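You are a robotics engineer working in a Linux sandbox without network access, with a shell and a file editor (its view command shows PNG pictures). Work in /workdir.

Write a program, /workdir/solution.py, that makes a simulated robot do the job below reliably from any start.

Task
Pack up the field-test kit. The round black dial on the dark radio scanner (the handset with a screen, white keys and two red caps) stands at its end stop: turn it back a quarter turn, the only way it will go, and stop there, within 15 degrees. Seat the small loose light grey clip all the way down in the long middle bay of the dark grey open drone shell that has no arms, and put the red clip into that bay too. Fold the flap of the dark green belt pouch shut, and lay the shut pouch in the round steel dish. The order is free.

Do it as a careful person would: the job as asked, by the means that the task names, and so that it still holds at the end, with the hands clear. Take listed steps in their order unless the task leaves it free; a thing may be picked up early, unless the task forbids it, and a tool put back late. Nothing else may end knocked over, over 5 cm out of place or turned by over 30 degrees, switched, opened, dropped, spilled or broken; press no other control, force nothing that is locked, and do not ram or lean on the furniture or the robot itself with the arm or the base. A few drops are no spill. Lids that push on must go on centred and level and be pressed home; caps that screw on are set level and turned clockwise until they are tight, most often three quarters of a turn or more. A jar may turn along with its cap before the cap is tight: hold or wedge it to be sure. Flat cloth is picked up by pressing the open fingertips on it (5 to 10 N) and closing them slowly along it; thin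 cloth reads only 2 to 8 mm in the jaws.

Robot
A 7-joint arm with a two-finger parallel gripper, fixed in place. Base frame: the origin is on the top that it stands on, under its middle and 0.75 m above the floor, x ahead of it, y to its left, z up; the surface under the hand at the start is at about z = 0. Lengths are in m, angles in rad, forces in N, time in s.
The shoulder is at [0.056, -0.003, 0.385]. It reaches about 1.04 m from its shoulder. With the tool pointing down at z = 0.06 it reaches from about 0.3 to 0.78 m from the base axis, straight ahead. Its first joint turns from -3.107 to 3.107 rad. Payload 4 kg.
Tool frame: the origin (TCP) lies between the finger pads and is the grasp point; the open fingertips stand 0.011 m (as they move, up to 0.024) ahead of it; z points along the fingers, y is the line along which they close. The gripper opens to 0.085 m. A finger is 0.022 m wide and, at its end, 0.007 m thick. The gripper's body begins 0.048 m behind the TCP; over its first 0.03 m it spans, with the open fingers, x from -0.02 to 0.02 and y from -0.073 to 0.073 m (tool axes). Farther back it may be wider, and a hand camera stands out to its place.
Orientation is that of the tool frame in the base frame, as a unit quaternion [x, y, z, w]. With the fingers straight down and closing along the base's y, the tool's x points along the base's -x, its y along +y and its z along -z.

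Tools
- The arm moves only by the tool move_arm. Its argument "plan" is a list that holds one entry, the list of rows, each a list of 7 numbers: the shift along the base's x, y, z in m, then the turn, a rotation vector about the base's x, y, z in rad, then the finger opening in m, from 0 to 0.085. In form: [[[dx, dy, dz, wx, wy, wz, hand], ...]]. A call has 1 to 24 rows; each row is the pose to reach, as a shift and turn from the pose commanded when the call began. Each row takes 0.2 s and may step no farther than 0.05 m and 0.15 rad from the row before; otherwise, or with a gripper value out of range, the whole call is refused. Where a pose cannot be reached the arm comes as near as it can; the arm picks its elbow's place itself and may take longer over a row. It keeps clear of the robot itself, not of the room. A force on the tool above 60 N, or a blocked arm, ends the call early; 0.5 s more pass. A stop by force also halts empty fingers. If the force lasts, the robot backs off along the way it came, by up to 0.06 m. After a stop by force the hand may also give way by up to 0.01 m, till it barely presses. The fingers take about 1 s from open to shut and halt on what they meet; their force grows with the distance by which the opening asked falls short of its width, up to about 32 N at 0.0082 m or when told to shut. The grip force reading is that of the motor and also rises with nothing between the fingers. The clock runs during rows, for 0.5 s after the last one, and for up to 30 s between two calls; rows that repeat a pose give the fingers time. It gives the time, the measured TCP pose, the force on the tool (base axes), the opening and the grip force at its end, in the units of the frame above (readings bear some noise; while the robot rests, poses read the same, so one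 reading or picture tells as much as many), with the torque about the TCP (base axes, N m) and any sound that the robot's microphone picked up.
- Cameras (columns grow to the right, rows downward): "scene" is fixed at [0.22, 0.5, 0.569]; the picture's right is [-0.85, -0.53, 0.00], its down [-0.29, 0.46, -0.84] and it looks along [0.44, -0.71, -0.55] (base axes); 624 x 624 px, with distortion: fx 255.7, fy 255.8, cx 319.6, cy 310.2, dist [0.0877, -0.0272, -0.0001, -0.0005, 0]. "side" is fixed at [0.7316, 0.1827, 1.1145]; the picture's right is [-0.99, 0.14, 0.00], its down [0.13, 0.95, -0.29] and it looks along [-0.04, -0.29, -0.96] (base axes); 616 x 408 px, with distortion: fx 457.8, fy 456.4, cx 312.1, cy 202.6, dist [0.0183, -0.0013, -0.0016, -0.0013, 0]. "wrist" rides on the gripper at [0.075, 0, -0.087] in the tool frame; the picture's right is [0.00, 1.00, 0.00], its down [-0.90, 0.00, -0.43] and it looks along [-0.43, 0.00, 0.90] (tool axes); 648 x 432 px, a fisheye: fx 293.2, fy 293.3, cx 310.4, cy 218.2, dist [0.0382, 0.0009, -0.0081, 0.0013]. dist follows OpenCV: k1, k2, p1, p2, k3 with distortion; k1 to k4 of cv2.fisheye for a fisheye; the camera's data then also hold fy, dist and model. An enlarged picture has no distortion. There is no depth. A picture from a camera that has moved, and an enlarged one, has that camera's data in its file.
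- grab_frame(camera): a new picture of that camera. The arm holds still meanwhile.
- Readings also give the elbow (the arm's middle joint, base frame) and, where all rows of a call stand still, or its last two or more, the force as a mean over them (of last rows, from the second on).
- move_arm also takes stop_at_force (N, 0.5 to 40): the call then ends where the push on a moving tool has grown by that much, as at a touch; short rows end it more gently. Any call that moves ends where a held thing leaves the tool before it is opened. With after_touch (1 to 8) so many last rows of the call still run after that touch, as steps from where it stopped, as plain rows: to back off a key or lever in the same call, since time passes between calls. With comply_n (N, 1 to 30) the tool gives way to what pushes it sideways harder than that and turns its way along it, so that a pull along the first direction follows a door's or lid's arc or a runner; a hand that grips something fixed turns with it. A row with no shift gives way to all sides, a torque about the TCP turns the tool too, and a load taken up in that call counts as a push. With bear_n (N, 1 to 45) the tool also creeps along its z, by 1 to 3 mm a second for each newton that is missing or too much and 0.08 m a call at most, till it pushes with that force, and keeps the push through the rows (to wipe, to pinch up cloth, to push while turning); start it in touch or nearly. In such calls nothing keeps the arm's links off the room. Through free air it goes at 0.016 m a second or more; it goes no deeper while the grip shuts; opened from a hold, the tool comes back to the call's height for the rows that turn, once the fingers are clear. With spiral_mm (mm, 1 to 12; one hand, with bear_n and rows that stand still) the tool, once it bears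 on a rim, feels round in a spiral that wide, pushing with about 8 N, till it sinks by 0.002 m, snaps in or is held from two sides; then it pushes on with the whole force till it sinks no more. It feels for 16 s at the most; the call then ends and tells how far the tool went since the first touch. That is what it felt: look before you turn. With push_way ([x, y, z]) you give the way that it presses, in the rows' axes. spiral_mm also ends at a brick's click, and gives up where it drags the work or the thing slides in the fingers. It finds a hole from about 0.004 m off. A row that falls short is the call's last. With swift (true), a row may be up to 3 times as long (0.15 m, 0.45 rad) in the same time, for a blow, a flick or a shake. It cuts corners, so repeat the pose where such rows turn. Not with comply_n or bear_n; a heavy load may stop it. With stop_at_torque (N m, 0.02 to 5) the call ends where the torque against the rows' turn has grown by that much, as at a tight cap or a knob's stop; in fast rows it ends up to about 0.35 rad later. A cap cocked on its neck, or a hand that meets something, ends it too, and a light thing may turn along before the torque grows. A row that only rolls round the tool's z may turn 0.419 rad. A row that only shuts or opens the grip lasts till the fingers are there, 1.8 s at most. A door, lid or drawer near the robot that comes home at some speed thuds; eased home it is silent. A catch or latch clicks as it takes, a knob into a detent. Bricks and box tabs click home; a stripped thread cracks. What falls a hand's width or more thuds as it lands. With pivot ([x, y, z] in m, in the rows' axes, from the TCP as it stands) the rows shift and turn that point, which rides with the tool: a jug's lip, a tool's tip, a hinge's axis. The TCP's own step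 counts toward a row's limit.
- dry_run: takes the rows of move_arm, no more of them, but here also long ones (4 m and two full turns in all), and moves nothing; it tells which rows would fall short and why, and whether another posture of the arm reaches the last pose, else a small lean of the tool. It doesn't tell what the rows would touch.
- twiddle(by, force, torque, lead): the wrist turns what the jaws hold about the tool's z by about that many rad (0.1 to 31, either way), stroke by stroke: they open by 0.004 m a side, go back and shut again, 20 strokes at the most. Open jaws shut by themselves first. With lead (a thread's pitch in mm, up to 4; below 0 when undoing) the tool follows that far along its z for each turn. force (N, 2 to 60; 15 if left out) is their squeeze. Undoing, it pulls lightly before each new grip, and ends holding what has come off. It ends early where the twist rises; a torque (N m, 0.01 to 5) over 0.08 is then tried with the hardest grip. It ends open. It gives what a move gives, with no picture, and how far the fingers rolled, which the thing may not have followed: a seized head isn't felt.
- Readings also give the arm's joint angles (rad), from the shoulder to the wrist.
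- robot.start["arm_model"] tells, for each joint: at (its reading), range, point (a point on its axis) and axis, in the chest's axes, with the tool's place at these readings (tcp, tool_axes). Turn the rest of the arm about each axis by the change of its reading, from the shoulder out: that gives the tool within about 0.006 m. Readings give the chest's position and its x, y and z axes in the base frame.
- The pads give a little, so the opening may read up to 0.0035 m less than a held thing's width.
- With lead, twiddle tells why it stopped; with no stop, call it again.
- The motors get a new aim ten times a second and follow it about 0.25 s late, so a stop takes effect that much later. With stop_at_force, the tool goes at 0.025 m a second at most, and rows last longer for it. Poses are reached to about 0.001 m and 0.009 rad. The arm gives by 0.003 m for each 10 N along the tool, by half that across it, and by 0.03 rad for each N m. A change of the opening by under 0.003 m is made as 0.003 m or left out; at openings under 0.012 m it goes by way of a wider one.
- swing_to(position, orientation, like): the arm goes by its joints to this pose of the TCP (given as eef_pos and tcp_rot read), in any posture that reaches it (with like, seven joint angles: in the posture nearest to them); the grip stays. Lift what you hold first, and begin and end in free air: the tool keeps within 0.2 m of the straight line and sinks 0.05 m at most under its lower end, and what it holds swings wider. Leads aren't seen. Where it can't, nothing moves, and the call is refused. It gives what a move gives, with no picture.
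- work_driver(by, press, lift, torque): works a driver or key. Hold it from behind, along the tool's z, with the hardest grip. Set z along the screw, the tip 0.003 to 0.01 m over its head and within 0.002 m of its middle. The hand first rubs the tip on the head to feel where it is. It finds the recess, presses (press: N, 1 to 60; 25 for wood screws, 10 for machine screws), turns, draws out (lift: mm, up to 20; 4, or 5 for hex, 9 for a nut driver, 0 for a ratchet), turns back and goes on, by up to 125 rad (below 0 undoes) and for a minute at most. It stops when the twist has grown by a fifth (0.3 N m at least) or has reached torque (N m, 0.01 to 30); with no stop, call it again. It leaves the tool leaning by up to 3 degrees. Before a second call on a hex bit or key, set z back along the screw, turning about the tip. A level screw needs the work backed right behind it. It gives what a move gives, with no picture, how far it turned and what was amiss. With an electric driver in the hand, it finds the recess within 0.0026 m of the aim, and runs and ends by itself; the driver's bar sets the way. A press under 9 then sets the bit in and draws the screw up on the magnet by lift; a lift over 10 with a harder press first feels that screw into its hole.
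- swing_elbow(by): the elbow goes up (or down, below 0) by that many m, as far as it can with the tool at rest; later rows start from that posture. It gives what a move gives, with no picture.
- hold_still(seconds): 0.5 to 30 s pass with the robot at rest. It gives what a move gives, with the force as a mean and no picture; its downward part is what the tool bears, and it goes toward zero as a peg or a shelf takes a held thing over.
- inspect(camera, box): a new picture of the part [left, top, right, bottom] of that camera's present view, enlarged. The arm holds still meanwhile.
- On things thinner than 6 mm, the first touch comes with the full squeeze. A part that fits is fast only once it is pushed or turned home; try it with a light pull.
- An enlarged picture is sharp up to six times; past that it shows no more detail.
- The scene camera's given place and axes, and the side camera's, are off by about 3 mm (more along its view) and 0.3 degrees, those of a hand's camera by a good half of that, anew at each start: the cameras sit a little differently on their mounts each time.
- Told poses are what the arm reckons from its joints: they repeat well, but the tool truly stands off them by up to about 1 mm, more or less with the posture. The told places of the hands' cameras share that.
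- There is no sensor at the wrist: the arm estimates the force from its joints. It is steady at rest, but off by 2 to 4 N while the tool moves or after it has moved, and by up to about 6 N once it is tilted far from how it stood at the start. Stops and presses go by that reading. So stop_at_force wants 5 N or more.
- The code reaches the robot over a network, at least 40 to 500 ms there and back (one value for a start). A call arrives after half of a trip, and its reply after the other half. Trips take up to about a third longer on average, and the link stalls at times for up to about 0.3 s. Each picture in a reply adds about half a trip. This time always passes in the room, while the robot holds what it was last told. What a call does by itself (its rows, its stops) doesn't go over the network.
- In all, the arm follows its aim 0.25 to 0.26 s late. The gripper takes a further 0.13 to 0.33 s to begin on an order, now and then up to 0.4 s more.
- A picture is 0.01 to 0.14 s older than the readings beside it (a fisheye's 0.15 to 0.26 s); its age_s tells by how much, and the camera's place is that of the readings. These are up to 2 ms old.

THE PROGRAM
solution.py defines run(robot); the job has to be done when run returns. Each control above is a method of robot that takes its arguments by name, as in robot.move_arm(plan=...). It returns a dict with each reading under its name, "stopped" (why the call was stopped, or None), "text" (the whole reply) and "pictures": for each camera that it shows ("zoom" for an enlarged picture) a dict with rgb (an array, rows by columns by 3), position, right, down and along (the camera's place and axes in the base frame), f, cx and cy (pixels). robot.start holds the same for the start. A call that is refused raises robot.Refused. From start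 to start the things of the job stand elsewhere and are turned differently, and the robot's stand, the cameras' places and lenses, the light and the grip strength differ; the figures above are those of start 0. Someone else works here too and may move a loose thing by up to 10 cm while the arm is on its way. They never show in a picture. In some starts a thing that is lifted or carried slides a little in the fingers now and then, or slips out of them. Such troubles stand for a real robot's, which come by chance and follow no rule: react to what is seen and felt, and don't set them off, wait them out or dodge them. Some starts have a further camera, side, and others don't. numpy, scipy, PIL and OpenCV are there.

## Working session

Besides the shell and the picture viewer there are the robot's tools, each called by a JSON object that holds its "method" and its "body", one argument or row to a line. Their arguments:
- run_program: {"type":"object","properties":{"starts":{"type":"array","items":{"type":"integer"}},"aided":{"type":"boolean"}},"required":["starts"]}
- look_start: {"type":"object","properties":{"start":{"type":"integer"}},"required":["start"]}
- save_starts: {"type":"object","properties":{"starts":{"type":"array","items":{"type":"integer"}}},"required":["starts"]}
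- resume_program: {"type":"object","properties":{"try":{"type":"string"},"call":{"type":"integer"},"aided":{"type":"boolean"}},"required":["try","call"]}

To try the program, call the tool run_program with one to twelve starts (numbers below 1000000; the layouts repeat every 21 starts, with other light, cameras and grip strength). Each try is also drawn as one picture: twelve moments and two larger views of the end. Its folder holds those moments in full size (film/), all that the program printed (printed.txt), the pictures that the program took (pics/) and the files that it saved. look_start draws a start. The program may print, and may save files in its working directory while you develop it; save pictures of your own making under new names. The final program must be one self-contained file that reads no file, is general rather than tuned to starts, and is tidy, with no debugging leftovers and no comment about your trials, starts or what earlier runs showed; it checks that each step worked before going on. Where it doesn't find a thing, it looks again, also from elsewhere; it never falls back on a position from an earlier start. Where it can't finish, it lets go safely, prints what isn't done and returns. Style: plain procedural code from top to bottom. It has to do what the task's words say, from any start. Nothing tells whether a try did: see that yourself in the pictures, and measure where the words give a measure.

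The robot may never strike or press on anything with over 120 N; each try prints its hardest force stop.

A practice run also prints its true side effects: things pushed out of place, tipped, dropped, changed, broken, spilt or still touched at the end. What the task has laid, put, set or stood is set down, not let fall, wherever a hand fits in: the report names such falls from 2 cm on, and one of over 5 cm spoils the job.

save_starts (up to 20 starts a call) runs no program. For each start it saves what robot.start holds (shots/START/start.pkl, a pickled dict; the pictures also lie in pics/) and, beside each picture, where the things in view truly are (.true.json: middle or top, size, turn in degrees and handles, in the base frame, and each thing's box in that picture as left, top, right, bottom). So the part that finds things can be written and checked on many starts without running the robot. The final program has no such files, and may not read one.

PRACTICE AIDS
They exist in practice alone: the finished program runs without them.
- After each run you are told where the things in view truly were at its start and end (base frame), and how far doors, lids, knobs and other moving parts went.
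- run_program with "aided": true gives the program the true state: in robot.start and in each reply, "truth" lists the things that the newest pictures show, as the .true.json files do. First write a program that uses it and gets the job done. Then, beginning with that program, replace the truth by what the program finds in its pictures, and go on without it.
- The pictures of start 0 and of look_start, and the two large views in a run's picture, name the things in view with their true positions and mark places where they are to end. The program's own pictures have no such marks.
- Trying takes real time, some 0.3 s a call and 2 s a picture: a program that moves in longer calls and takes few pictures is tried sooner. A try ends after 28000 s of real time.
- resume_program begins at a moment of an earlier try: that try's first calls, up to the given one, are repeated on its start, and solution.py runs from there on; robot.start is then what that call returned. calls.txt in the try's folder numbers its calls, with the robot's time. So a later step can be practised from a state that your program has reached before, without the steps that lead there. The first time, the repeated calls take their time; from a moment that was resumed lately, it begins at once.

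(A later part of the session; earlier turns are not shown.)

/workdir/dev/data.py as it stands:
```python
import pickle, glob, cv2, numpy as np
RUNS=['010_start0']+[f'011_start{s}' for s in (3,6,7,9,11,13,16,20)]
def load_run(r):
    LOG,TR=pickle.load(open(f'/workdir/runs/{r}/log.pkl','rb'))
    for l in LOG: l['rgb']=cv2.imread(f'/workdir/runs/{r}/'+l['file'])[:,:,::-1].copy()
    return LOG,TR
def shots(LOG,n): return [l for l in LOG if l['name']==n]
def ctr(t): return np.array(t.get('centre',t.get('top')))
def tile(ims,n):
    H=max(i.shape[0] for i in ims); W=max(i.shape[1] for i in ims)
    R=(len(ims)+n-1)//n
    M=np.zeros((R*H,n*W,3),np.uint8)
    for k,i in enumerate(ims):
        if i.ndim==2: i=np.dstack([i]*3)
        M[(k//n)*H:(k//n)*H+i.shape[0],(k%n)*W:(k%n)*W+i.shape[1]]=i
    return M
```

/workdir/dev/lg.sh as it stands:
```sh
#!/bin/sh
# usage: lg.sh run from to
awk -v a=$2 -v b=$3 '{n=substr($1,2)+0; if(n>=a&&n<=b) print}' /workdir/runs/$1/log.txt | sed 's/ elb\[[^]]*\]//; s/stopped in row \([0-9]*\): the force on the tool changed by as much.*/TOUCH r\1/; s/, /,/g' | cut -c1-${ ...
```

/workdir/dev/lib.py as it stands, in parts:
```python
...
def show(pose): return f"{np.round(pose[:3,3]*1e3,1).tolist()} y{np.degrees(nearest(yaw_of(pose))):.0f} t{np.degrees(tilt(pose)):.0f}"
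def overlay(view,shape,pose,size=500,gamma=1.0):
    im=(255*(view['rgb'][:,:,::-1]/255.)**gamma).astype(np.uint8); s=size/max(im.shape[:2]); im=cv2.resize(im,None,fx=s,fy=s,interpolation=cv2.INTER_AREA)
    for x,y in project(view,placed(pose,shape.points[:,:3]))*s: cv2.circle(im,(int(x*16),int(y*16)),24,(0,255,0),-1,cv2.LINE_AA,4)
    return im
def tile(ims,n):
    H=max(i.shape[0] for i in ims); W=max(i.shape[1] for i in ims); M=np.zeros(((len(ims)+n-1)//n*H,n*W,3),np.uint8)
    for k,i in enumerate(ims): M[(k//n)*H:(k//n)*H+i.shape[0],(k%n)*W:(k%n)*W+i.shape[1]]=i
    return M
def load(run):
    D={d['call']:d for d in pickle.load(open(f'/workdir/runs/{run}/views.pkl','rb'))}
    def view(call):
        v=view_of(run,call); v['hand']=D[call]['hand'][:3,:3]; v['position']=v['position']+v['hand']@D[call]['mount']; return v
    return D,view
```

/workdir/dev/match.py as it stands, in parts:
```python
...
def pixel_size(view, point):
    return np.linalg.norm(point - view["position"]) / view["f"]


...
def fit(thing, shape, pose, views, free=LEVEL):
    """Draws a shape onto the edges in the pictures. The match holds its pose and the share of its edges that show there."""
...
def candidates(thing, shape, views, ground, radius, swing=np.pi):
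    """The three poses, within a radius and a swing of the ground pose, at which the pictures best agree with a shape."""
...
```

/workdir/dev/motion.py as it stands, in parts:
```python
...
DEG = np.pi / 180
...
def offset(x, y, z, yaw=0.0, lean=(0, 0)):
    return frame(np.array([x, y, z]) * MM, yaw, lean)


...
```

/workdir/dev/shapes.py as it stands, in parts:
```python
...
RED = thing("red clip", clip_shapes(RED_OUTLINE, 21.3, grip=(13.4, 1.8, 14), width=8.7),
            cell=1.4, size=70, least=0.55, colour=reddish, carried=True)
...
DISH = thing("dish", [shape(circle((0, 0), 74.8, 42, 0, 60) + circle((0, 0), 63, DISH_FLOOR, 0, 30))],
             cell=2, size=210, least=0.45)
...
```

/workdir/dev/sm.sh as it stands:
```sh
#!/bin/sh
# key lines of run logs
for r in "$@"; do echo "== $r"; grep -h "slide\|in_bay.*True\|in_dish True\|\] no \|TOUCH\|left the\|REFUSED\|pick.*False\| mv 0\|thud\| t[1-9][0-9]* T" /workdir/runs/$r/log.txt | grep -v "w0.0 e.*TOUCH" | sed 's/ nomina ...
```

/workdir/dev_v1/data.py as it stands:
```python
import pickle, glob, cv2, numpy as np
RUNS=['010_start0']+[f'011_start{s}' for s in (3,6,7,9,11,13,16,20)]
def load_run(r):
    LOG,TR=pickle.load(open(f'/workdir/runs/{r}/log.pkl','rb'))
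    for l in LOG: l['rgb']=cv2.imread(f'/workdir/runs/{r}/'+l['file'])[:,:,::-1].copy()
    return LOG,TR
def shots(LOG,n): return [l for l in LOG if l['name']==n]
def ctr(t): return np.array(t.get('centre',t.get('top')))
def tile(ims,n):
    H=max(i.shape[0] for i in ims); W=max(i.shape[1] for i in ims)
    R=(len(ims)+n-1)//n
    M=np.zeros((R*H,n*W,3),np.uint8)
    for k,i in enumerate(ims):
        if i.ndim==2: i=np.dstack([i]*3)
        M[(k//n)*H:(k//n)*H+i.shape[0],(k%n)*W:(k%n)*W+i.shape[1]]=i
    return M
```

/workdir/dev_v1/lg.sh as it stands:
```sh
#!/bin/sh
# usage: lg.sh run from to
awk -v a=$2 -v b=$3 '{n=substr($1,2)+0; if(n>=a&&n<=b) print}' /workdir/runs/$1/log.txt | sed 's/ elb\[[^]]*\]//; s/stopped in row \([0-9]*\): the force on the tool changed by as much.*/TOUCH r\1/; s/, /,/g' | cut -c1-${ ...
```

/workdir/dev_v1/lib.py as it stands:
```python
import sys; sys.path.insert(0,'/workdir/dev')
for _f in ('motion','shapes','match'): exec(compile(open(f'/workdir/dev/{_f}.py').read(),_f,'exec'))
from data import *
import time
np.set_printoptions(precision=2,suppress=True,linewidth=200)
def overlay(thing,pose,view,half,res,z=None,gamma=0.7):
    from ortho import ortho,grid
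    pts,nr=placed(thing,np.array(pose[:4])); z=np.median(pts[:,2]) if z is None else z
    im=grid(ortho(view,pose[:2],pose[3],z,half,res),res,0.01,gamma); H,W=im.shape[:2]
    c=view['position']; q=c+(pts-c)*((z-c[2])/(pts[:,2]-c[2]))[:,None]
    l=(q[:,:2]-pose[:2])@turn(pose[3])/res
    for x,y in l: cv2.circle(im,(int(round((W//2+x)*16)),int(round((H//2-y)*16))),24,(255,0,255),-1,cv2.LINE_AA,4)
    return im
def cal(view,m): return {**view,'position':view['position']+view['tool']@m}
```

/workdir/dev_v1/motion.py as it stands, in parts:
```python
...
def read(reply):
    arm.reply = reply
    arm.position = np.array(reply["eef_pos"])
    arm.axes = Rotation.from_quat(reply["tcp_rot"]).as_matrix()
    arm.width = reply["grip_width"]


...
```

{"method": "run_program", "body": {
  "starts": [7,8,9,11,13,15,20],
  "aided": true
}}

```text
start 7: the program ran to its end; ended at 467 s after 241 calls; force stops 0; side effects: none; picture: runs/019_start7/film.png
truly, at the start (base frame, m): scanner tuning dial middle [0.797, -0.235, 0.034], turned to 180.0 degrees (shut 0.0, open 180.0); grey printed clip middle [0.504, -0.056, 0.01], turned -101.0 degrees; spare shell bay top [0.597, -0.063, 0.002], turned -131.0 degrees; red printed clip middle [0.46, 0.118, 0.011], turned 29.0 degrees; pouch flap middle [0.482, -0.087, 0.019], turned to -0.0 degrees (shut 93.0, open 0.0); nylon belt pouch middle [0.474, -0.163, 0.016], turned 84.0 degrees; steel parts dish middle [0.96, -0.099, 0.021], turned -142.0 degrees; plastic spatula middle [0.622, 0.072, 0.011], turned 1.0 degrees
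truly, at the end (base frame, m): scanner tuning dial middle [0.798, -0.234, 0.034], turned to 90.6 degrees (shut 0.0, open 180.0); grey printed clip middle [0.575, -0.088, 0.012], turned -3.0 degrees; spare shell bay top [0.597, -0.063, 0.002], turned -131.0 degrees; red printed clip middle [0.59, -0.065, 0.013], turned -132.0 degrees; pouch flap middle [0.929, -0.096, 0.041], turned to 93.0 degrees (shut 93.0, open 0.0); nylon belt pouch middle [0.961, -0.099, 0.03], turned 174.0 degrees; steel parts dish middle [0.96, -0.099, 0.021], turned -142.0 degrees; scanner sweep button middle [0.776, -0.208, 0.029], slid to -0.0 (shut 0.0, open 0.001); radio scanner middle [0.758, -0.239, 0.013], turned -134.0 degrees; felt marker middle [0.713, -0.197, 0.006], turned -31.0 degrees; dust cap middle [0.792, -0.186, 0.017], turned -134.0 degrees; dust cap middle [0.805, -0.198, 0.017], turned -134.0 degrees; aerial plug middle [0.72, -0.309, 0.01], turned -134.0 degrees; washer bag middle [0.68, -0.279, 0.001], turned 180.0 degrees; handwritten note middle [0.648, -0.217, 0.001], its own corners [[0.744, -0.155, 0.001], [0.647, -0.103, 0.0], [0.553, -0.28, 0.002], [0.65, -0.331, 0.001]], 100% lying open; printer spares bag middle [0.719, -0.101, 0.012], turned -64.0 degrees
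truly, parts that move: scanner tuning dial turns from 0 (shut) to 180 (open) degrees: 180 at the start, 90.6 to 180 on the way, 90.6 at the end; pouch flap turns from 93 (shut) to 0 (open) degrees: -0 at the start, -0 to 93 on the way, 93 at the end; left control key slides from 0 (shut) to 1 (open) mm: -0 at the start, -0 to -0 on the way, -0 at the end; left shift key slides from 0 (shut) to 1 (open) mm: -0 at the start, -0 to -0 on the way, -0 at the end; function key slides from 0 (shut) to 1 (open) mm: -0 at the start, -0 to -0 on the way, -0 at the end; pipe key slides from 0 (shut) to 1 (open) mm: -0 at the start, -0 to -0 on the way, -0 at the end; caps lock key slides from 0 (shut) to 1 (open) mm: -0 at the start, -0 to -0 on the way, -0 at the end; left alt key slides from 0 (shut) to 1 (open) mm: -0 at the start, -0 to -0 on the way, -0 at the end
All done.

start 8: the program ran to its end; ended at 473 s after 241 calls; force stops 0; side effects: none; picture: runs/019_start8/film.png
truly, at the start (base frame, m): scanner tuning dial middle [0.847, -0.234, 0.034], turned to 180.0 degrees (shut 0.0, open 180.0); grey printed clip middle [0.51, 0.039, 0.01], turned -125.0 degrees; spare shell bay top [0.647, -0.063, 0.002], turned -131.0 degrees; red printed clip middle [0.5, -0.012, 0.011], turned -18.0 degrees; pouch flap middle [0.504, -0.278, 0.019], turned to -0.0 degrees (shut 93.0, open 0.0); nylon belt pouch middle [0.52, -0.203, 0.016], turned -102.0 degrees; steel parts dish middle [1.03, 0.083, 0.021], turned -4.0 degrees; vented cover middle [0.321, -0.019, 0.046], turned 180.0 degrees; drone frame middle [0.337, -0.015, 0.03], turned 180.0 degrees; plastic spatula middle [0.672, 0.072, 0.011], turned 1.0 degrees; spare drone shell middle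 [0.64, -0.071, 0.016], turned 180.0 degrees; printed socket block middle [0.665, -0.048, 0.017], turned 180.0 degrees; small screwdriver middle [0.676, -0.015, 0.005], turned 167.0 degrees; left control key middle [0.437, -0.21, 0.005], slid to -0.0 (shut 0.0, open 0.001); function key middle [0.412, -0.211, 0.005], slid to -0.0 (shut 0.0, open 0.001); left alt key middle [0.387, -0.212, 0.005], slid to -0.0 (shut 0.0, open 0.001)
truly, at the end (base frame, m): scanner tuning dial middle [0.847, -0.234, 0.034], turned to 91.4 degrees (shut 0.0, open 180.0); grey printed clip middle [0.624, -0.087, 0.012], turned 4.0 degrees; spare shell bay top [0.647, -0.063, 0.002], turned -131.0 degrees; red printed clip middle [0.64, -0.07, 0.013], turned -163.0 degrees; pouch flap middle [1.064, 0.086, 0.041], turned to 93.0 degrees (shut 93.0, open 0.0); nylon belt pouch middle [1.032, 0.083, 0.03], turned 5.0 degrees; steel parts dish middle [1.03, 0.083, 0.021], turned -4.0 degrees; scanner sweep button middle [0.825, -0.208, 0.029], slid to -0.0 (shut 0.0, open 0.001); scanner level up button middle [0.826, -0.195, 0.029], slid to -0.0 (shut 0.0, open 0.001); radio scanner middle [0.807, -0.238, 0.013], turned -135.0 degrees; felt marker middle [0.763, -0.197, 0.006], turned -38.0 degrees; dust cap middle [0.842, -0.186, 0.017], turned -135.0 degrees; dust cap middle [0.855, -0.199, 0.017], turned -135.0 degrees; aerial plug middle [0.767, -0.308, 0.01], turned -135.0 degrees; washer bag middle [0.73, -0.278, 0.001], turned 180.0 degrees; handwritten note middle [0.698, -0.216, 0.001], its own corners [[0.794, -0.155, 0.001], [0.697, -0.102, 0.0], [0.602, -0.278, 0.002], [0.699, -0.331, 0.002]], 100% lying open
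truly, parts that move: scanner tuning dial turns from 0 (shut) to 180 (open) degrees: 180 at the start, 91.4 to 180 on the way, 91.4 at the end; pouch flap turns from 93 (shut) to 0 (open) degrees: -0 at the start, -0 to 93 on the way, 93 at the end; left control key slides from 0 (shut) to 1 (open) mm: -0 at the start, -0 to -0 on the way, -0 at the end; function key slides from 0 (shut) to 1 (open) mm: -0 at the start, -0 to -0 on the way, -0 at the end; left alt key slides from 0 (shut) to 1 (open) mm: -0 at the start, -0 to -0 on the way, -0 at the end; left shift key slides from 0 (shut) to 1 (open) mm: -0 at the start, -0 to -0 on the way, -0 at the end; pipe key slides from 0 (shut) to 1 (open) mm: -0 at the start, -0 to -0 on the way, -0 at the end; caps lock key slides from 0 (shut) to 1 (open) mm: -0 at the start, -0 to -0 on the way, -0 at the end
All done.

start 9: the program ran to its end; ended at 425 s after 241 calls; force stops 0; side effects: none; picture: runs/019_start9/film.png
truly, at the start (base frame, m): scanner tuning dial middle [0.847, -0.235, 0.034], turned to 180.0 degrees (shut 0.0, open 180.0); grey printed clip middle [0.542, -0.111, 0.01], turned 135.0 degrees; spare shell bay top [0.647, -0.063, 0.002], turned -131.0 degrees; red printed clip middle [0.497, 0.007, 0.011], turned 22.0 degrees; pouch flap middle [0.527, -0.282, 0.019], turned to -0.0 degrees (shut 93.0, open 0.0); nylon belt pouch middle [0.529, -0.205, 0.016], turned -91.0 degrees; steel parts dish middle [0.974, 0.039, 0.021], turned -154.0 degrees; lid middle [0.493, -0.379, 0.099], turned 155.0 degrees; pocket notebook middle [0.459, -0.399, 0.072], turned -178.0 degrees; flux bottle middle [0.493, -0.379, 0.052], turned 155.0 degrees; tab key middle [0.439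, -0.264, 0.008], slid to -0.0 (shut 0.0, open 0.001); backtick key middle [0.445, -0.282, 0.009], slid to -0.0 (shut 0.0, open 0.001); caps lock key middle [0.436, -0.246, 0.007], slid to -0.0 (shut 0.0, open 0.001); left shift key middle [0.44, -0.228, 0.006], slid to -0.0 (shut 0.0, open 0.001); escape key middle [0.445, -0.303, 0.01], slid to -0.0 (shut 0.0, open 0.001); one key middle [0.426, -0.283, 0.009], slid to -0.0 (shut 0.0, open 0.001)
truly, at the end (base frame, m): scanner tuning dial middle [0.845, -0.237, 0.034], turned to 91.2 degrees (shut 0.0, open 180.0); grey printed clip middle [0.625, -0.088, 0.012], turned -3.0 degrees; spare shell bay top [0.647, -0.063, 0.002], turned -131.0 degrees; red printed clip middle [0.641, -0.07, 0.013], turned -155.0 degrees; pouch flap middle [1.005, 0.038, 0.041], turned to 93.0 degrees (shut 93.0, open 0.0); nylon belt pouch middle [0.973, 0.037, 0.03], turned 2.0 degrees; steel parts dish middle [0.974, 0.039, 0.021], turned -154.0 degrees; scanner sweep button middle [0.824, -0.211, 0.029], slid to -0.0 (shut 0.0, open 0.001); scanner level up button middle [0.825, -0.198, 0.029], slid to -0.0 (shut 0.0, open 0.001); radio scanner middle [0.805, -0.24, 0.013], turned -136.0 degrees; felt marker middle [0.763, -0.197, 0.006], turned -59.0 degrees; dust cap middle [0.841, -0.189, 0.017], turned -136.0 degrees; dust cap middle [0.854, -0.202, 0.017], turned -136.0 degrees; aerial plug middle [0.763, -0.309, 0.01], turned -136.0 degrees; washer bag middle [0.73, -0.279, 0.001], turned -180.0 degrees; handwritten note middle [0.698, -0.217, 0.001], its own corners [[0.794, -0.156, 0.001], [0.697, -0.103, 0.0], [0.601, -0.278, 0.002], [0.698, -0.331, 0.002]], 100% lying open
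truly, parts that move: scanner tuning dial turns from 0 (shut) to 180 (open) degrees: 180 at the start, 91.2 to 180 on the way, 91.2 at the end; pouch flap turns from 93 (shut) to 0 (open) degrees: -0 at the start, -0 to 93 on the way, 93 at the end; tab key slides from 0 (shut) to 1 (open) mm: -0 at the start, -0 to -0 on the way, -0 at the end; backtick key slides from 0 (shut) to 1 (open) mm: -0 at the start, -0 to -0 on the way, -0 at the end; caps lock key slides from 0 (shut) to 1 (open) mm: -0 at the start, -0 to -0 on the way, -0 at the end; left shift key slides from 0 (shut) to 1 (open) mm: -0 at the start, -0 to -0 on the way, -0 at the end; escape key slides from 0 (shut) to 1 (open) mm: -0 at the start, -0 to -0 on the way, -0 at the end; one key slides from 0 (shut) to 1 (open) mm: -0 at the start, -0 to -0 on the way, -0 at the end
All done.

start 11: the program ran to its end; ended at 455 s after 351 calls; force stops 0; side effects: none; picture: runs/019_start11/film.png
truly, at the start (base frame, m): scanner tuning dial middle [0.797, -0.235, 0.034], turned to 180.0 degrees (shut 0.0, open 180.0); grey printed clip middle [0.447, 0.119, 0.01], turned -161.0 degrees; spare shell bay top [0.597, -0.063, 0.002], turned -131.0 degrees; red printed clip middle [0.455, -0.006, 0.011], turned -53.0 degrees; pouch flap middle [0.447, -0.173, 0.019], turned to -0.0 degrees (shut 93.0, open 0.0); nylon belt pouch middle [0.459, -0.097, 0.016], turned -99.0 degrees; steel parts dish middle [0.925, 0.032, 0.021], turned -24.0 degrees; plastic spatula middle [0.622, 0.072, 0.011], turned 1.0 degrees; small screwdriver middle [0.626, -0.016, 0.005], turned 167.0 degrees; printed socket block middle [0.615, -0.048, 0.017], turned 180.0 degrees; spare drone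 shell middle [0.59, -0.072, 0.016], turned 180.0 degrees; printer spares bag middle [0.719, -0.101, 0.012], turned -64.0 degrees; vented cover middle [0.271, -0.019, 0.046], turned 180.0 degrees; jumper wire bag middle [0.603, -0.167, 0.001], turned 180.0 degrees; drone frame middle [0.287, -0.015, 0.03], turned 180.0 degrees; handwritten note middle [0.648, -0.217, 0.001], its own corners [[0.744, -0.155, 0.001], [0.646, -0.103, 0.0], [0.553, -0.28, 0.002], [0.65, -0.332, 0.001]], 100% lying open
truly, at the end (base frame, m): scanner tuning dial middle [0.797, -0.233, 0.034], turned to 92.8 degrees (shut 0.0, open 180.0); grey printed clip middle [0.578, -0.084, 0.012], turned 6.0 degrees; spare shell bay top [0.597, -0.063, 0.002], turned -131.0 degrees; red printed clip middle [0.455, -0.006, 0.011], turned -53.0 degrees; pouch flap middle [0.958, 0.033, 0.041], turned to 93.0 degrees (shut 93.0, open 0.0); nylon belt pouch middle [0.926, 0.032, 0.03], turned 2.0 degrees; steel parts dish middle [0.925, 0.032, 0.021], turned -24.0 degrees; scanner sweep button middle [0.774, -0.208, 0.029], slid to -0.0 (shut 0.0, open 0.001); radio scanner middle [0.758, -0.239, 0.013], turned -131.0 degrees; felt marker middle [0.713, -0.197, 0.006], turned -52.0 degrees; dust cap middle [0.79, -0.185, 0.017], turned -131.0 degrees; dust cap middle [0.804, -0.197, 0.017], turned -131.0 degrees; aerial plug middle [0.723, -0.311, 0.01], turned -131.0 degrees; washer bag middle [0.68, -0.279, 0.001], turned 180.0 degrees; handwritten note middle [0.648, -0.217, 0.001], its own corners [[0.744, -0.155, 0.001], [0.647, -0.103, 0.0], [0.552, -0.279, 0.002], [0.649, -0.331, 0.002]], 100% lying open; printer spares bag middle [0.719, -0.101, 0.012], turned -64.0 degrees
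truly, parts that move: scanner tuning dial turns from 0 (shut) to 180 (open) degrees: 180 at the start, 92.7 to 180 on the way, 92.8 at the end; pouch flap turns from 93 (shut) to 0 (open) degrees: -0 at the start, -0 to 93 on the way, 93 at the end; earbud case lid turns from 0 (shut) to 110 (open) degrees: -0 at the start, -0 to -0 on the way, -0 at the end; computer power button slides from 0 (shut) to 2 (open) mm: -0 at the start, -0 to -0 on the way, -0 at the end; left control key slides from 0 (shut) to 1 (open) mm: -0 at the start, -0 to -0 on the way, -0 at the end; function key slides from 0 (shut) to 1 (open) mm: -0 at the start, -0 to -0 on the way, -0 at the end; left shift key slides from 0 (shut) to 1 (open) mm: -0 at the start, -0 to -0 on the way, -0 at the end; pipe key slides from 0 (shut) to 1 (open) mm: -0 at the start, -0 to -0 on the way, -0 at the end
Not done: the red clip in the bay

start 13: the program ran to its end; ended at 1162 s after 596 calls; force stops 0; side effects: none; picture: runs/019_start13/film.png
truly, at the start (base frame, m): scanner tuning dial middle [0.433, -0.764, 0.034], turned to 180.0 degrees (shut 0.0, open 180.0); grey printed clip middle [0.365, -0.396, 0.01], turned 46.0 degrees; spare shell bay top [0.413, -0.502, 0.002], turned -176.0 degrees; red printed clip middle [0.322, -0.42, 0.011], turned 56.0 degrees; pouch flap middle [0.229, -0.602, 0.019], turned to 0.1 degrees (shut 93.0, open 0.0); nylon belt pouch middle [0.231, -0.525, 0.016], turned -91.0 degrees; steel parts dish middle [0.709, -0.696, 0.021], turned -165.0 degrees; vented cover middle [0.213, -0.24, 0.046], turned 135.0 degrees; drone frame middle [0.228, -0.249, 0.03], turned 135.0 degrees; spare drone shell middle [0.402, -0.503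, 0.016], turned 135.0 degrees; left control key middle [0.161, -0.458, 0.005], slid to -0.0 (shut 0.0, open 0.001); function key middle [0.142, -0.441, 0.005], slid to -0.0 (shut 0.0, open 0.001); printed socket block middle [0.437, -0.504, 0.017], turned 135.0 degrees; left alt key middle [0.123, -0.423, 0.005], slid to -0.0 (shut 0.0, open 0.001); left shift key middle [0.15, -0.473, 0.006], slid to -0.0 (shut 0.0, open 0.001); pipe key middle [0.135, -0.458, 0.006], slid to -0.0 (shut 0.0, open 0.001)
truly, at the end (base frame, m): scanner tuning dial middle [0.432, -0.763, 0.034], turned to 91.4 degrees (shut 0.0, open 180.0); grey printed clip middle [0.382, -0.503, 0.012], turned -38.0 degrees; spare shell bay top [0.413, -0.502, 0.002], turned -176.0 degrees; red printed clip middle [0.406, -0.501, 0.013], turned 151.0 degrees; pouch flap middle [0.228, -0.576, 0.027], turned to 93.0 degrees (shut 93.0, open 0.0); nylon belt pouch middle [0.228, -0.544, 0.016], turned -89.0 degrees; steel parts dish middle [0.709, -0.696, 0.021], turned -165.0 degrees; scanner sweep button middle [0.435, -0.73, 0.029], slid to -0.0 (shut 0.0, open 0.001); radio scanner middle [0.401, -0.739, 0.013], turned -179.0 degrees; felt marker middle [0.4, -0.679, 0.006], turned -91.0 degrees; dust cap middle [0.463, -0.726, 0.017], turned -179.0 degrees; dust cap middle [0.463, -0.744, 0.017], turned -179.0 degrees; aerial plug middle [0.324, -0.761, 0.01], turned -179.0 degrees; washer bag middle [0.319, -0.713, 0.001], turned 135.0 degrees; handwritten note middle [0.341, -0.647, 0.001], its own corners [[0.452, -0.671, 0.001], [0.421, -0.565, 0.0], [0.229, -0.622, 0.002], [0.26, -0.728, 0.002]], 100% lying open; printer spares bag middle [0.473, -0.615, 0.012], turned -109.0 degrees
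truly, parts that move: scanner tuning dial turns from 0 (shut) to 180 (open) degrees: 180 at the start, 91.3 to 180 on the way, 91.4 at the end; pouch flap turns from 93 (shut) to 0 (open) degrees: 0.1 at the start, 0.1 to 93 on the way, 93 at the end; left control key slides from 0 (shut) to 1 (open) mm: -0 at the start, -0 to -0 on the way, -0 at the end; function key slides from 0 (shut) to 1 (open) mm: -0 at the start, -0 to -0 on the way, -0 at the end; left alt key slides from 0 (shut) to 1 (open) mm: -0 at the start, -0 to -0 on the way, -0 at the end; left shift key slides from 0 (shut) to 1 (open) mm: -0 at the start, -0 to -0 on the way, -0 at the end; pipe key slides from 0 (shut) to 1 (open) mm: -0 at the start, -0 to -0 on the way, -0 at the end; caps lock key slides from 0 (shut) to 1 (open) mm: -0 at the start, -0 to -0 on the way, -0 at the end
Not done: the shut pouch in the dish

start 15: the program ran to its end; ended at 370 s after 241 calls; force stops 0; side effects: none; picture: runs/019_start15/film.png
truly, at the start (base frame, m): scanner tuning dial middle [0.797, -0.234, 0.034], turned to 180.0 degrees (shut 0.0, open 180.0); grey printed clip middle [0.467, -0.029, 0.01], turned 136.0 degrees; spare shell bay top [0.597, -0.063, 0.002], turned -131.0 degrees; red printed clip middle [0.468, -0.118, 0.011], turned -90.0 degrees; pouch flap middle [0.597, -0.185, 0.02], turned to 0.1 degrees (shut 93.0, open 0.0); nylon belt pouch middle [0.52, -0.182, 0.017], turned -2.0 degrees; steel parts dish middle [0.918, -0.047, 0.021], turned 73.0 degrees; lid middle [0.443, -0.378, 0.099], turned 155.0 degrees; pocket notebook middle [0.409, -0.399, 0.072], turned -178.0 degrees; flux bottle middle [0.443, -0.378, 0.052], turned 155.0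 degrees; shim bag middle [0.565, -0.243, 0.001], turned -180.0 degrees; backtick key middle [0.395, -0.282, 0.009], slid to -0.0 (shut 0.0, open 0.001); tab key middle [0.389, -0.264, 0.008], slid to -0.0 (shut 0.0, open 0.001); left shift key middle [0.39, -0.228, 0.006], slid to -0.0 (shut 0.0, open 0.001); caps lock key middle [0.386, -0.246, 0.007], slid to -0.0 (shut 0.0, open 0.001); escape key middle [0.395, -0.303, 0.01], slid to -0.0 (shut 0.0, open 0.001)
truly, at the end (base frame, m): scanner tuning dial middle [0.797, -0.234, 0.034], turned to 91.2 degrees (shut 0.0, open 180.0); grey printed clip middle [0.576, -0.084, 0.012], turned 5.0 degrees; spare shell bay top [0.597, -0.063, 0.002], turned -131.0 degrees; red printed clip middle [0.593, -0.066, 0.013], turned -162.0 degrees; pouch flap middle [0.949, -0.049, 0.041], turned to 93.0 degrees (shut 93.0, open 0.0); nylon belt pouch middle [0.917, -0.047, 0.03], turned -3.0 degrees; steel parts dish middle [0.918, -0.047, 0.021], turned 73.0 degrees; scanner sweep button middle [0.775, -0.208, 0.029], slid to -0.0 (shut 0.0, open 0.001); radio scanner middle [0.757, -0.238, 0.013], turned -135.0 degrees; felt marker middle [0.713, -0.197, 0.006], turned -30.0 degrees; dust cap middle [0.793, -0.186, 0.017], turned -135.0 degrees; dust cap middle [0.806, -0.199, 0.017], turned -135.0 degrees; aerial plug middle [0.717, -0.308, 0.01], turned -135.0 degrees; washer bag middle [0.68, -0.278, 0.001], turned 180.0 degrees; handwritten note middle [0.648, -0.217, 0.001], its own corners [[0.744, -0.155, 0.001], [0.647, -0.103, 0.0], [0.553, -0.279, 0.002], [0.65, -0.331, 0.001]], 100% lying open; printer spares bag middle [0.719, -0.1, 0.012], turned -64.0 degrees
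truly, parts that move: scanner tuning dial turns from 0 (shut) to 180 (open) degrees: 180 at the start, 91.2 to 180 on the way, 91.2 at the end; pouch flap turns from 93 (shut) to 0 (open) degrees: 0.1 at the start, 0.1 to 93 on the way, 93 at the end; backtick key slides from 0 (shut) to 1 (open) mm: -0 at the start, -0 to -0 on the way, -0 at the end; tab key slides from 0 (shut) to 1 (open) mm: -0 at the start, -0 to -0 on the way, -0 at the end; left shift key slides from 0 (shut) to 1 (open) mm: -0 at the start, -0 to -0 on the way, -0 at the end; caps lock key slides from 0 (shut) to 1 (open) mm: -0 at the start, -0 to -0 on the way, -0 at the end; escape key slides from 0 (shut) to 1 (open) mm: -0 at the start, -0 to -0 on the way, -0 at the end; left control key slides from 0 (shut) to 1 (open) mm: -0 at the start, -0 to -0 on the way, -0 at the end
All done.

start 20: the program ran to its end; ended at 407 s after 272 calls; force stops 0; side effects: none; picture: runs/019_start20/film.png
truly, at the start (base frame, m): scanner tuning dial middle [0.433, -0.764, 0.034], turned to 180.0 degrees (shut 0.0, open 180.0); grey printed clip middle [0.381, -0.353, 0.01], turned -56.0 degrees; spare shell bay top [0.413, -0.502, 0.002], turned -176.0 degrees; red printed clip middle [0.323, -0.438, 0.011], turned -9.0 degrees; pouch flap middle [0.192, -0.593, 0.019], turned to 0.3 degrees (shut 93.0, open 0.0); nylon belt pouch middle [0.238, -0.531, 0.016], turned -127.0 degrees; steel parts dish middle [0.57, -0.817, 0.021], turned -41.0 degrees; spare drone shell middle [0.402, -0.503, 0.016], turned 135.0 degrees; printed socket block middle [0.437, -0.504, 0.017], turned 135.0 degrees; jumper wire bag middle [0.344, -0.58, 0.001], turned 135.0 degrees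; left control key middle [0.161, -0.458, 0.005], slid to -0.0 (shut 0.0, open 0.001); left shift key middle [0.15, -0.473, 0.006], slid to -0.0 (shut 0.0, open 0.001); vented cover middle [0.213, -0.24, 0.046], turned 135.0 degrees; function key middle [0.142, -0.441, 0.005], slid to -0.0 (shut 0.0, open 0.001); small screwdriver middle [0.467, -0.489, 0.005], turned 122.0 degrees; pipe key middle [0.135, -0.458, 0.006], slid to -0.0 (shut 0.0, open 0.001)
truly, at the end (base frame, m): scanner tuning dial middle [0.434, -0.764, 0.034], turned to 95.5 degrees (shut 0.0, open 180.0); grey printed clip middle [0.383, -0.503, 0.012], turned -40.0 degrees; spare shell bay top [0.413, -0.502, 0.002], turned -176.0 degrees; red printed clip middle [0.407, -0.499, 0.013], turned 163.0 degrees; pouch flap middle [0.588, -0.846, 0.041], turned to 93.0 degrees (shut 93.0, open 0.0); nylon belt pouch middle [0.571, -0.819, 0.03], turned -58.0 degrees; steel parts dish middle [0.57, -0.817, 0.021], turned -41.0 degrees; radio scanner middle [0.401, -0.741, 0.013], turned -175.0 degrees; felt marker middle [0.4, -0.679, 0.006], turned -92.0 degrees; dust cap middle [0.462, -0.724, 0.017], turned -175.0 degrees; dust cap middle [0.463, -0.742, 0.017], turned -175.0 degrees; aerial plug middle [0.326, -0.77, 0.01], turned -175.0 degrees; washer bag middle [0.319, -0.713, 0.001], turned 135.0 degrees; handwritten note middle [0.341, -0.646, 0.001], its own corners [[0.452, -0.671, 0.001], [0.421, -0.565, 0.0], [0.229, -0.622, 0.002], [0.26, -0.727, 0.002]], 100% lying open; printer spares bag middle [0.473, -0.615, 0.012], turned -109.0 degrees; jumper wire bag middle [0.344, -0.58, 0.001], turned 135.0 degrees
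truly, parts that move: scanner tuning dial turns from 0 (shut) to 180 (open) degrees: 180 at the start, 95.5 to 180 on the way, 95.5 at the end; pouch flap turns from 93 (shut) to 0 (open) degrees: 0.3 at the start, 0.3 to 93 on the way, 93 at the end; left control key slides from 0 (shut) to 1 (open) mm: -0 at the start, -0 to -0 on the way, -0 at the end; left shift key slides from 0 (shut) to 1 (open) mm: -0 at the start, -0 to -0 on the way, -0 at the end; function key slides from 0 (shut) to 1 (open) mm: -0 at the start, -0 to -0 on the way, -0 at the end; pipe key slides from 0 (shut) to 1 (open) mm: -0 at the start, -0 to -0 on the way, -0 at the end; caps lock key slides from 0 (shut) to 1 (open) mm: -0 at the start, -0 to -0 on the way, -0 at the end; tab key slides from 0 (shut) to 1 (open) mm: -0 at the start, -0 to -0 on the way, -0 at the end
All done.
```

```bash
cd /workdir; dev/sm.sh 019_start{7,8,9,15,20} | grep -v "in_bay\|in_dish"; echo; grep -v swing runs/019_start11/log.txt | grep "red\|REF" | head -30 | cut -c1-150; echo; dev/lg.sh 019_start13 30 100 150 | grep -v swing
```

```text
== 019_start7
[76 182] slide pouch [-0.0] true [-3.4,0.4,-2.6] T[961.0,-99.0,73.0] y174.0 t4 
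[78 188]  mv 0 [951.1,-98.4,54.3] w43.1 e [1.7,0.2,11.7] F [-1.1,-0.5,2.0] r 17: TOUCH 
[114 251] slide grey clip [3.0] true [3.5,1.2,-0.1] T[583.0,-82.0,58.0] y2.0 t27 
[116 257]  mv 0 [585.1,-70.5,38.3] w17.2 e [-0.2,-0.3,3.1] F [0.3,2.4,1.7] r 15: TOUCH 
[152 321] slide red clip [2.6] true [5.3,0.3,1.0] T[597.0,-60.0,58.0] y-160.0 t1 
== 019_start8
[76 191] slide pouch [-0.6] true [1.2,-0.5,-2.5] T[1029.0,83.0,77.0] y5.0 t0 
[114 257] slide grey clip [1.5] true [1.8,-1.7,0.1] T[629.0,-78.0,58.0] y3.0 t25 
[152 325] slide red clip [0.4] true [-1.6,0.2,-0.1] T[645.0,-63.0,57.0] y-161.0 t2 
== 019_start9
[76 172] slide pouch [-1.6] true [0.7,-0.7,-0.1] T[971.0,37.0,78.0] y2.0 t0 
[78 177]  mv 0 [966.6,37.1,47.4] w43.2 e [0.9,-0.0,4.8] F [-0.1,-1.4,1.9] r 17: TOUCH 
[114 233] slide grey clip [1.7] true [0.9,1.7,0.5] T[631.0,-81.0,58.0] y3.0 t24 
[116 239]  mv 0 [636.5,-72.0,37.9] w17.3 e [0.1,-0.0,2.7] F [0.2,0.0,2.0] r 15: TOUCH 
[152 297] slide red clip [-1.7] true [2.1,-0.1,0.2] T[645.0,-64.0,57.0] y-161.0 t1 
== 019_start15
[76 147] slide pouch [-0.8] true [-0.2,0.1,-0.5] T[916.0,-47.0,77.0] y-3.0 t0 
[78 153]  mv 0 [911.5,-47.2,47.8] w43.3 e [1.2,-0.3,5.2] F [0.1,-1.1,-0.4] r 17: TOUCH 
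[114 201] slide grey clip [4.1] true [2.9,2.0,0.3] T[583.0,-82.0,58.0] y2.0 t27 
[116 206]  mv 0 [585.3,-69.6,38.5] w17.0 e [-0.4,0.2,3.3] F [0.1,-1.3,0.9] r 15: TOUCH 
[152 255] slide red clip [1.0] true [4.4,-0.1,0.7] T[598.0,-61.0,57.0] y-161.0 t1 
== 019_start20
[9 15] no drone shell s0 0.26 [414.0,-496.0,0.0] y176 t0 T[413.0,-502.0,2.0] y-176.0 t  
[11 16] no drone shell s0 0.24 [657.4,-411.4,0.0] y135 t0 T[413.0,-502.0,2.0] y-176.0 t  
[13 18] no drone shell s0 0.32 [386.6,-465.5,0.0] y4 t0 T[413.0,-502.0,2.0] y-176.0 t  
[15 25] no pouch s0 0.31 [412.5,-461.2,0.0] y-178 t0 T[238.0,-531.0,16.0] y-127.0 t0  
[17 26] no pouch s0 0.32 [402.5,-467.7,0.0] y14 t0 T[238.0,-531.0,16.0] y-127.0 t0  
[19 28] no pouch s0 0.40 [381.7,-478.0,0.0] y-176 t0 T[238.0,-531.0,16.0] y-127.0 t0  
[25 47] no scanner s0 0.33 [473.7,-209.9,0.0] y-45 t0  
[27 49] no scanner s0 0.24 [415.1,-173.0,0.0] y49 t0  
[29 50] no scanner s0 0.25 [613.3,-363.8,0.0] y-47 t0  
[31 54] no dish s0 0.30 [468.7,-21.2,0.0] y-10 t0 T[570.0,-817.0,21.0] y-41.0 t0  
[33 55] no dish s0 0.41 [509.9,252.7,0.0] y-10 t0 T[570.0,-817.0,21.0] y-41.0 t0  
[35 56] no dish s0 0.31 [477.3,-145.2,0.0] y-10 t0 T[570.0,-817.0,21.0] y-41.0 t0  
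[107 190] slide pouch [-0.4] true [1.4,-0.5,-2.3] T[570.0,-817.0,77.0] y-58.0 t0 
[145 245] slide grey clip [-0.7] true [-0.8,1.1,0.8] T[390.0,-501.0,59.0] y-42.0 t25 
[147 250]  mv 0 [400.8,-502.4,37.4] w17.2 e [0.3,0.1,2.2] F [-0.1,-4.9,1.4] r 15: TOUCH 
[183 297] slide red clip [1.0] true [3.0,-0.5,-0.8] T[414.0,-501.0,56.0] y154.0 t1 

[15 34] no red clip s0 0.49 [457.0,-5.3,0.0] y-25 t0 T[455.0,-6.0,11.0] y-53.0 t0  
[17 35] no red clip s0 0.34 [1021.7,-471.2,0.0] y-136 t0 T[455.0,-6.0,11.0] y-53.0 t0  
[19 37] no red clip s0 0.37 [1021.7,-471.2,0.0] y-136 t0 T[455.0,-6.0,11.0] y-53.0 t0  
[32 59] no red clip s0 0.35 [800.8,-558.6,0.0] y-80 t0 T[455.0,-6.0,11.0] y-53.0 t0  
[34 60] no red clip s0 0.41 [800.9,-562.5,0.0] y-74 t0 T[455.0,-6.0,11.0] y-53.0 t0  
[36 61] no red clip s0 0.37 [809.8,-539.3,0.0] y-63 t0 T[455.0,-6.0,11.0] y-53.0 t0  
[45 69] no red clip s0 0.46 [455.4,-11.2,0.0] y-16 t0 T[455.0,-6.0,11.0] y-53.0 t0  
[47 70] no red clip s0 0.44 [455.5,-11.1,0.0] y-17 t0 T[455.0,-6.0,11.0] y-53.0 t0  
[49 72] no red clip s0 0.33 [1018.1,-471.3,0.0] y44 t0 T[455.0,-6.0,11.0] y-53.0 t0  
[58 80] no red clip s0 0.53 [456.8,-5.9,0.0] y-24 t0 T[455.0,-6.0,11.0] y-53.0 t0  
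[60 81] no red clip s0 0.53 [456.8,-5.9,0.0] y-24 t0 T[455.0,-6.0,11.0] y-53.0 t0  
[62 83] no red clip s0 0.47 [456.7,-1.5,0.0] y-24 t0 T[455.0,-6.0,11.0] y-53.0 t0  
[185 285] no red clip s0 0.47 [456.4,-6.2,0.0] y-24 t0 T[455.0,-6.0,11.0] y-53.0 t0  
[187 286] no red clip s0 0.47 [456.4,-6.1,0.0] y-24 t0 T[455.0,-6.0,11.0] y-53.0 t0  
[189 288] no red clip s0 0.35 [1012.1,-473.1,0.0] y44 t0 T[455.0,-6.0,11.0] y-53.0 t0  
[198 297] no red clip s0 0.40 [792.8,-561.9,0.0] y-169 t0 T[455.0,-6.0,11.0] y-53.0 t0  
[200 298] no red clip s0 0.44 [440.8,-572.0,0.0] y-90 t0 T[455.0,-6.0,11.0] y-53.0 t0  
[202 300] no red clip s0 0.38 [799.6,-561.6,0.0] y-75 t0 T[455.0,-6.0,11.0] y-53.0 t0  
[211 306] no red clip s0 0.47 [455.7,-13.8,0.0] y-25 t0 T[455.0,-6.0,11.0] y-53.0 t0  
[213 308] no red clip s0 0.53 [455.7,-13.8,0.0] y-24 t0 T[455.0,-6.0,11.0] y-53.0 t0  
[215 309] no red clip s0 0.31 [1018.2,-472.4,0.0] y45 t0 T[455.0,-6.0,11.0] y-53.0 t0  
[224 317] no red clip s0 0.53 [457.0,-6.8,0.0] y-24 t0 T[455.0,-6.0,11.0] y-53.0 t0  
[226 318] no red clip s0 0.54 [456.9,-6.8,0.0] y-24 t0 T[455.0,-6.0,11.0] y-53.0 t0  
[228 320] no red clip s0 0.48 [456.9,-2.3,0.0] y-24 t0 T[455.0,-6.0,11.0] y-53.0 t0  
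[299 411] no red clip s0 0.51 [454.6,-5.3,0.0] y-25 t0 T[455.0,-6.0,11.0] y-53.0 t0  
[301 413] no red clip s0 0.35 [1021.3,-471.8,0.0] y-136 t0 T[455.0,-6.0,11.0] y-53.0 t0  
[303 414] no red clip s0 0.31 [1021.3,-471.8,0.0] y-137 t0 T[455.0,-6.0,11.0] y-53.0 t0  
[312 422] no red clip s0 0.43 [799.8,-558.2,0.0] y-80 t0 T[455.0,-6.0,11.0] y-53.0 t0  
[314 424] no red clip s0 0.41 [800.6,-564.8,0.0] y-70 t0 T[455.0,-6.0,11.0] y-53.0 t0  
[316 425] no red clip s0 0.40 [799.6,-562.8,0.0] y-70 t0 T[455.0,-6.0,11.0] y-53.0 t0  

[31 63] OK dish s0 0.48 [499.1,274.7,0.0] y-10 t0 T[709.0,-696.0,21.0] y-165.0 t0  
[32 67]  mv 1 [289.5,-327.9,480.3] J[-0.2,-0.2,0.6,2.0,0.3,0.8,-0.3] w85.3 e [0.1,-0.2,0.3] F [-0.2,1.6,2.1] 
[40 78] OK drone shell s0 0.96 [415.4,-501.9,0.0] y-176 t0 T[413.0,-502.0,2.0] y-176.0 t  
[42 84] OK pouch s0 0.75 [231.8,-524.1,0.0] y-91 t0 T[231.0,-525.0,16.0] y-91.0 t0  
[44 95] OK scanner s0 0.81 [404.4,-739.3,0.0] y179 t0  
[47 101] OK drone shell s0 0.88 [415.3,-501.8,0.0] y-176 t0 T[413.0,-502.0,2.0] y-176.0 t  
[56 124] OK drone shell s0 0.97 [414.2,-501.4,0.0] y-176 t0 T[413.0,-502.0,2.0] y-176.0 t  [-0.3,-0.2,1.4]
[59 132] OK dish s0 0.53 [483.0,263.4,0.0] y-10 t0 T[709.0,-696.0,21.0] y-165.0 t0  
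[65 143] OK pouch s0 0.81 [230.1,-523.4,0.0] y-91 t0 T[231.0,-525.0,16.0] y-91.0 t0  
[65 143] flap shut False 0.1
[65 143] come pouch room 99
[67 147]  mv 1 [228.0,-630.8,123.4] J[-1.3,1.1,0.0,0.9,-0.0,1.1,-0.3] w85.3 e [0.5,0.0,-0.3] F [-0.4,0.6,1.0] 
[69 149] OK pouch s0 0.80 [230.0,-523.9,0.0] y-91 t0 T[231.0,-525.0,16.0] y-91.0 t0  
[70 151]  fingers 0 0.0 29.0 [-0.7,0.9,0.8]
[71 152]  mv 1 [228.0,-631.5,97.3] J[-1.3,1.1,0.0,1.0,-0.0,1.1,-0.3] w0.0 e [0.4,-0.1,0.6] F [-0.5,0.8,1.4] 
[72 155]  mv 1 [227.7,-631.4,68.9] J[-1.3,1.2,0.0,1.0,-0.0,1.0,-0.3] w0.0 e [0.1,-0.0,0.2] F [-0.9,0.8,0.9] 
[73 159]  mv 1 [229.3,-544.7,63.7] J[-1.3,1.0,0.0,1.4,-0.0,0.7,-0.3] w0.0 e [-0.2,-0.8,1.5] F [-1.1,-0.8,2.7] 
[74 161] TEXT ['heard: click']
[74 161]  mv 0 [229.4,-542.8,59.3] J[-1.3,1.0,0.0,1.4,-0.0,0.7,-0.3] w0.0 e [-0.1,1.1,5.1] F [-0.9,0.2,2.1] r 3: TOUCH a
[75 163]  mv 1 [229.5,-543.5,95.1] J[-1.2,1.0,0.0,1.4,-0.0,0.8,-0.3] w0.0 e [0.1,-0.7,-0.2] F [-0.9,1.3,0.0] 
[76 164]  mv 1 [229.4,-543.8,150.1] J[-1.2,0.9,0.0,1.4,-0.0,0.9,-0.3] w0.0 e [0.0,-1.0,0.1] F [-0.6,-0.4,0.2] 
[77 166]  fingers 85 85.3 0.1 [-0.6,-0.1,0.4]
[80 173] OK dish s0 0.56 [493.1,247.1,0.0] y-10 t0 T[709.0,-696.0,21.0] y-165.0 t0  
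[86 184] OK pouch s0 0.76 [230.6,-522.9,0.0] y-91 t0 T[231.0,-525.0,16.0] y-91.0 t0  
[86 184] flap shut True 93.0
[86 184] in_dish False [-262.6,-770.0,15.5]
[86 184] come pouch room 69.7
[88 192]  mv 1 [230.9,-515.9,86.8] J[-1.0,1.0,0.0,2.2,-0.5,-1.0,-0.1] w85.3 e [0.3,0.1,-0.8] F [-0.2,2.2,2.9] 
[90 193] OK pouch s0 0.78 [230.8,-522.7,0.0] y-91 t0 T[231.0,-525.0,16.0] y-91.0 t0  
[91 195]  fingers 58 58.5 0.1 [0.0,2.1,3.2]
[92 196]  mv 1 [231.5,-516.0,60.9] J[-1.0,1.1,0.0,2.2,-0.5,-1.0,-0.1] w58.5 e [0.6,-0.2,0.3] F [-0.5,2.3,2.4] 
[93 199]  mv 1 [230.7,-515.6,32.1] J[-1.0,1.2,0.0,2.1,-0.5,-1.0,-0.1] w58.5 e [-0.2,0.2,-0.5] F [0.7,2.7,2.2] 
[94 201]  fingers 0 42.8 36.2 [0.4,3.1,4.9]
[95 203]  mv 1 [230.5,-515.4,94.4] J[-1.0,1.0,0.0,2.2,-0.5,-0.9,-0.1] w42.8 e [-0.4,0.4,-0.2] F [0.6,2.1,1.1] 
[95 203] pick pouch True grip [-6.8,0.0,32.6] y0 t50 open 58
[96 209]  mv 0 [274.8,-391.1,93.8] J[-1.8,2.0,-1.4,2.5,-0.3,-2.1,1.5] w43.2 e [-210.2,-633.5,-0.8] F [0.1,1.3,0.8] 
[98 210] no dish s0 0.00 [483.9,240.6,0.0] y-10 t0 T[709.0,-696.0,21.0] y-165.0 t0  
[100 212] no dish s0 0.00 [354.1,149.7,0.0] y-10 t0 T[709.0,-696.0,21.0] y-165.0 t0  
```

```bash
cd /workdir; cat > /tmp/t.py <<'E'
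exec(open('/workdir/dev/lib.py').read())
ims=[]
for run,c,thing,p in (('019_start11',15,RED,offset(457,-5.3,0,-25*DEG)),('019_start11',58,RED,offset(457,-5.3,0,-25*DEG)),('019_start11',34,RED,offset(800.9,-562.5,0,-74*DEG)),('019_start13',31,DISH,offset(499.1,274.7,0)),('019_start13',59,DISH,offset(483,263.4,0)),('019_start13',80,DISH,offset(493,247,0)),('019_start20',33,DISH,offset(509.9,252.7,0)),('019_start7',None,DISH,offset(960,-99,0))):
    D,view=load(run)
    if c is None: c=[int(l[1:].split()[0]) for l in open(f'/workdir/runs/{run}/log.txt') if 'OK dish' in l][1]
    v=view(c); m=max((fit(thing,thing.shape,g,[v]) for g in candidates(thing,thing.shape,[v],p,0.008,0.2)),key=lambda m:m.share)
    print(run,c,round(m.share,2),show(m.pose),v['rgb'].shape,v['f'],pixel_size(v,p[:3,3])*1e3)
    ims.append(overlay(v,m.shape,m.pose,400))
cv2.imwrite('/tmp/a.png',tile(ims,4))
E
python3 /tmp/t.py; grep -h "OK dish" runs/01[79]*/log.txt | awk '{printf "%s ",$6} END{print ""}'; grep -h "OK red" runs/01[79]*/log.txt | awk '{printf "%s ",$7} END{print ""}'
```

```text
019_start11 15 0.47 [457.1, -5.4, 0.0] y-24 t0 (648, 648, 3) 2417.3 0.24749413557132105
019_start11 58 0.52 [456.8, -5.9, 0.0] y-24 t0 (648, 648, 3) 2417.3 0.25036872749000094
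019_start11 34 0.4 [800.7, -559.7, 0.0] y-77 t0 (648, 648, 3) 2417.3 0.33471818508872714
019_start13 31 0.49 [508.2, 281.7, 0.0] y-0 t0 (648, 648, 3) 1376.1 0.5006895130411845
019_start13 59 0.58 [475.4, 256.1, 0.0] y0 t0 (648, 648, 3) 494.7 0.5005633507031846
019_start13 80 0.6 [484.4, 251.0, 0.0] y-0 t0 (648, 648, 3) 490.5 0.49709753308904076
019_start20 33 0.37 [516.9, 247.1, 0.0] y0 t0 (648, 648, 3) 1419.2 0.47840780784608294
019_start7 34 0.84 [959.2, -99.0, 0.0] y-0 t0 (648, 648, 3) 634.5 0.4239289731862761
0.62 0.79 0.78 0.40 0.74 0.71 0.60 0.76 0.80 0.88 0.47 0.83 0.84 0.78 0.87 0.50 0.71 0.81 0.82 0.89 0.85 0.52 0.85 0.82 0.66 0.85 0.81 0.54 0.82 0.81 0.48 0.53 0.56 0.57 0.53 0.55 0.52 0.58 0.56 0.61 0.60 0.59 0.62 0.56 0.61 0.80 0.83 0.87 0.51 0.84 0.80 0.54 0.65 0.69 0.48 0.84 0.84 0.78 0.84 0.87 0.59 0.72 0.72 0.84 0.89 0.89 0.51 0.73 0.75 0.82 0.72 0.70 0.57 0.81 0.71 
0.71 0.80 0.91 0.79 0.79 0.66 0.81 0.86 0.86 0.85 0.80 0.81 0.90 0.59 0.63 0.71 0.62 0.79 0.73 0.59 0.80 0.86 0.83 0.92 0.92 0.61 0.88 0.80 0.93 0.92 0.71 0.89 0.91 0.92 0.90 0.63 0.89 0.87 0.89 0.88 0.75 0.89 0.88 0.94 0.92 0.63 0.90 0.90 0.93 0.92 
```

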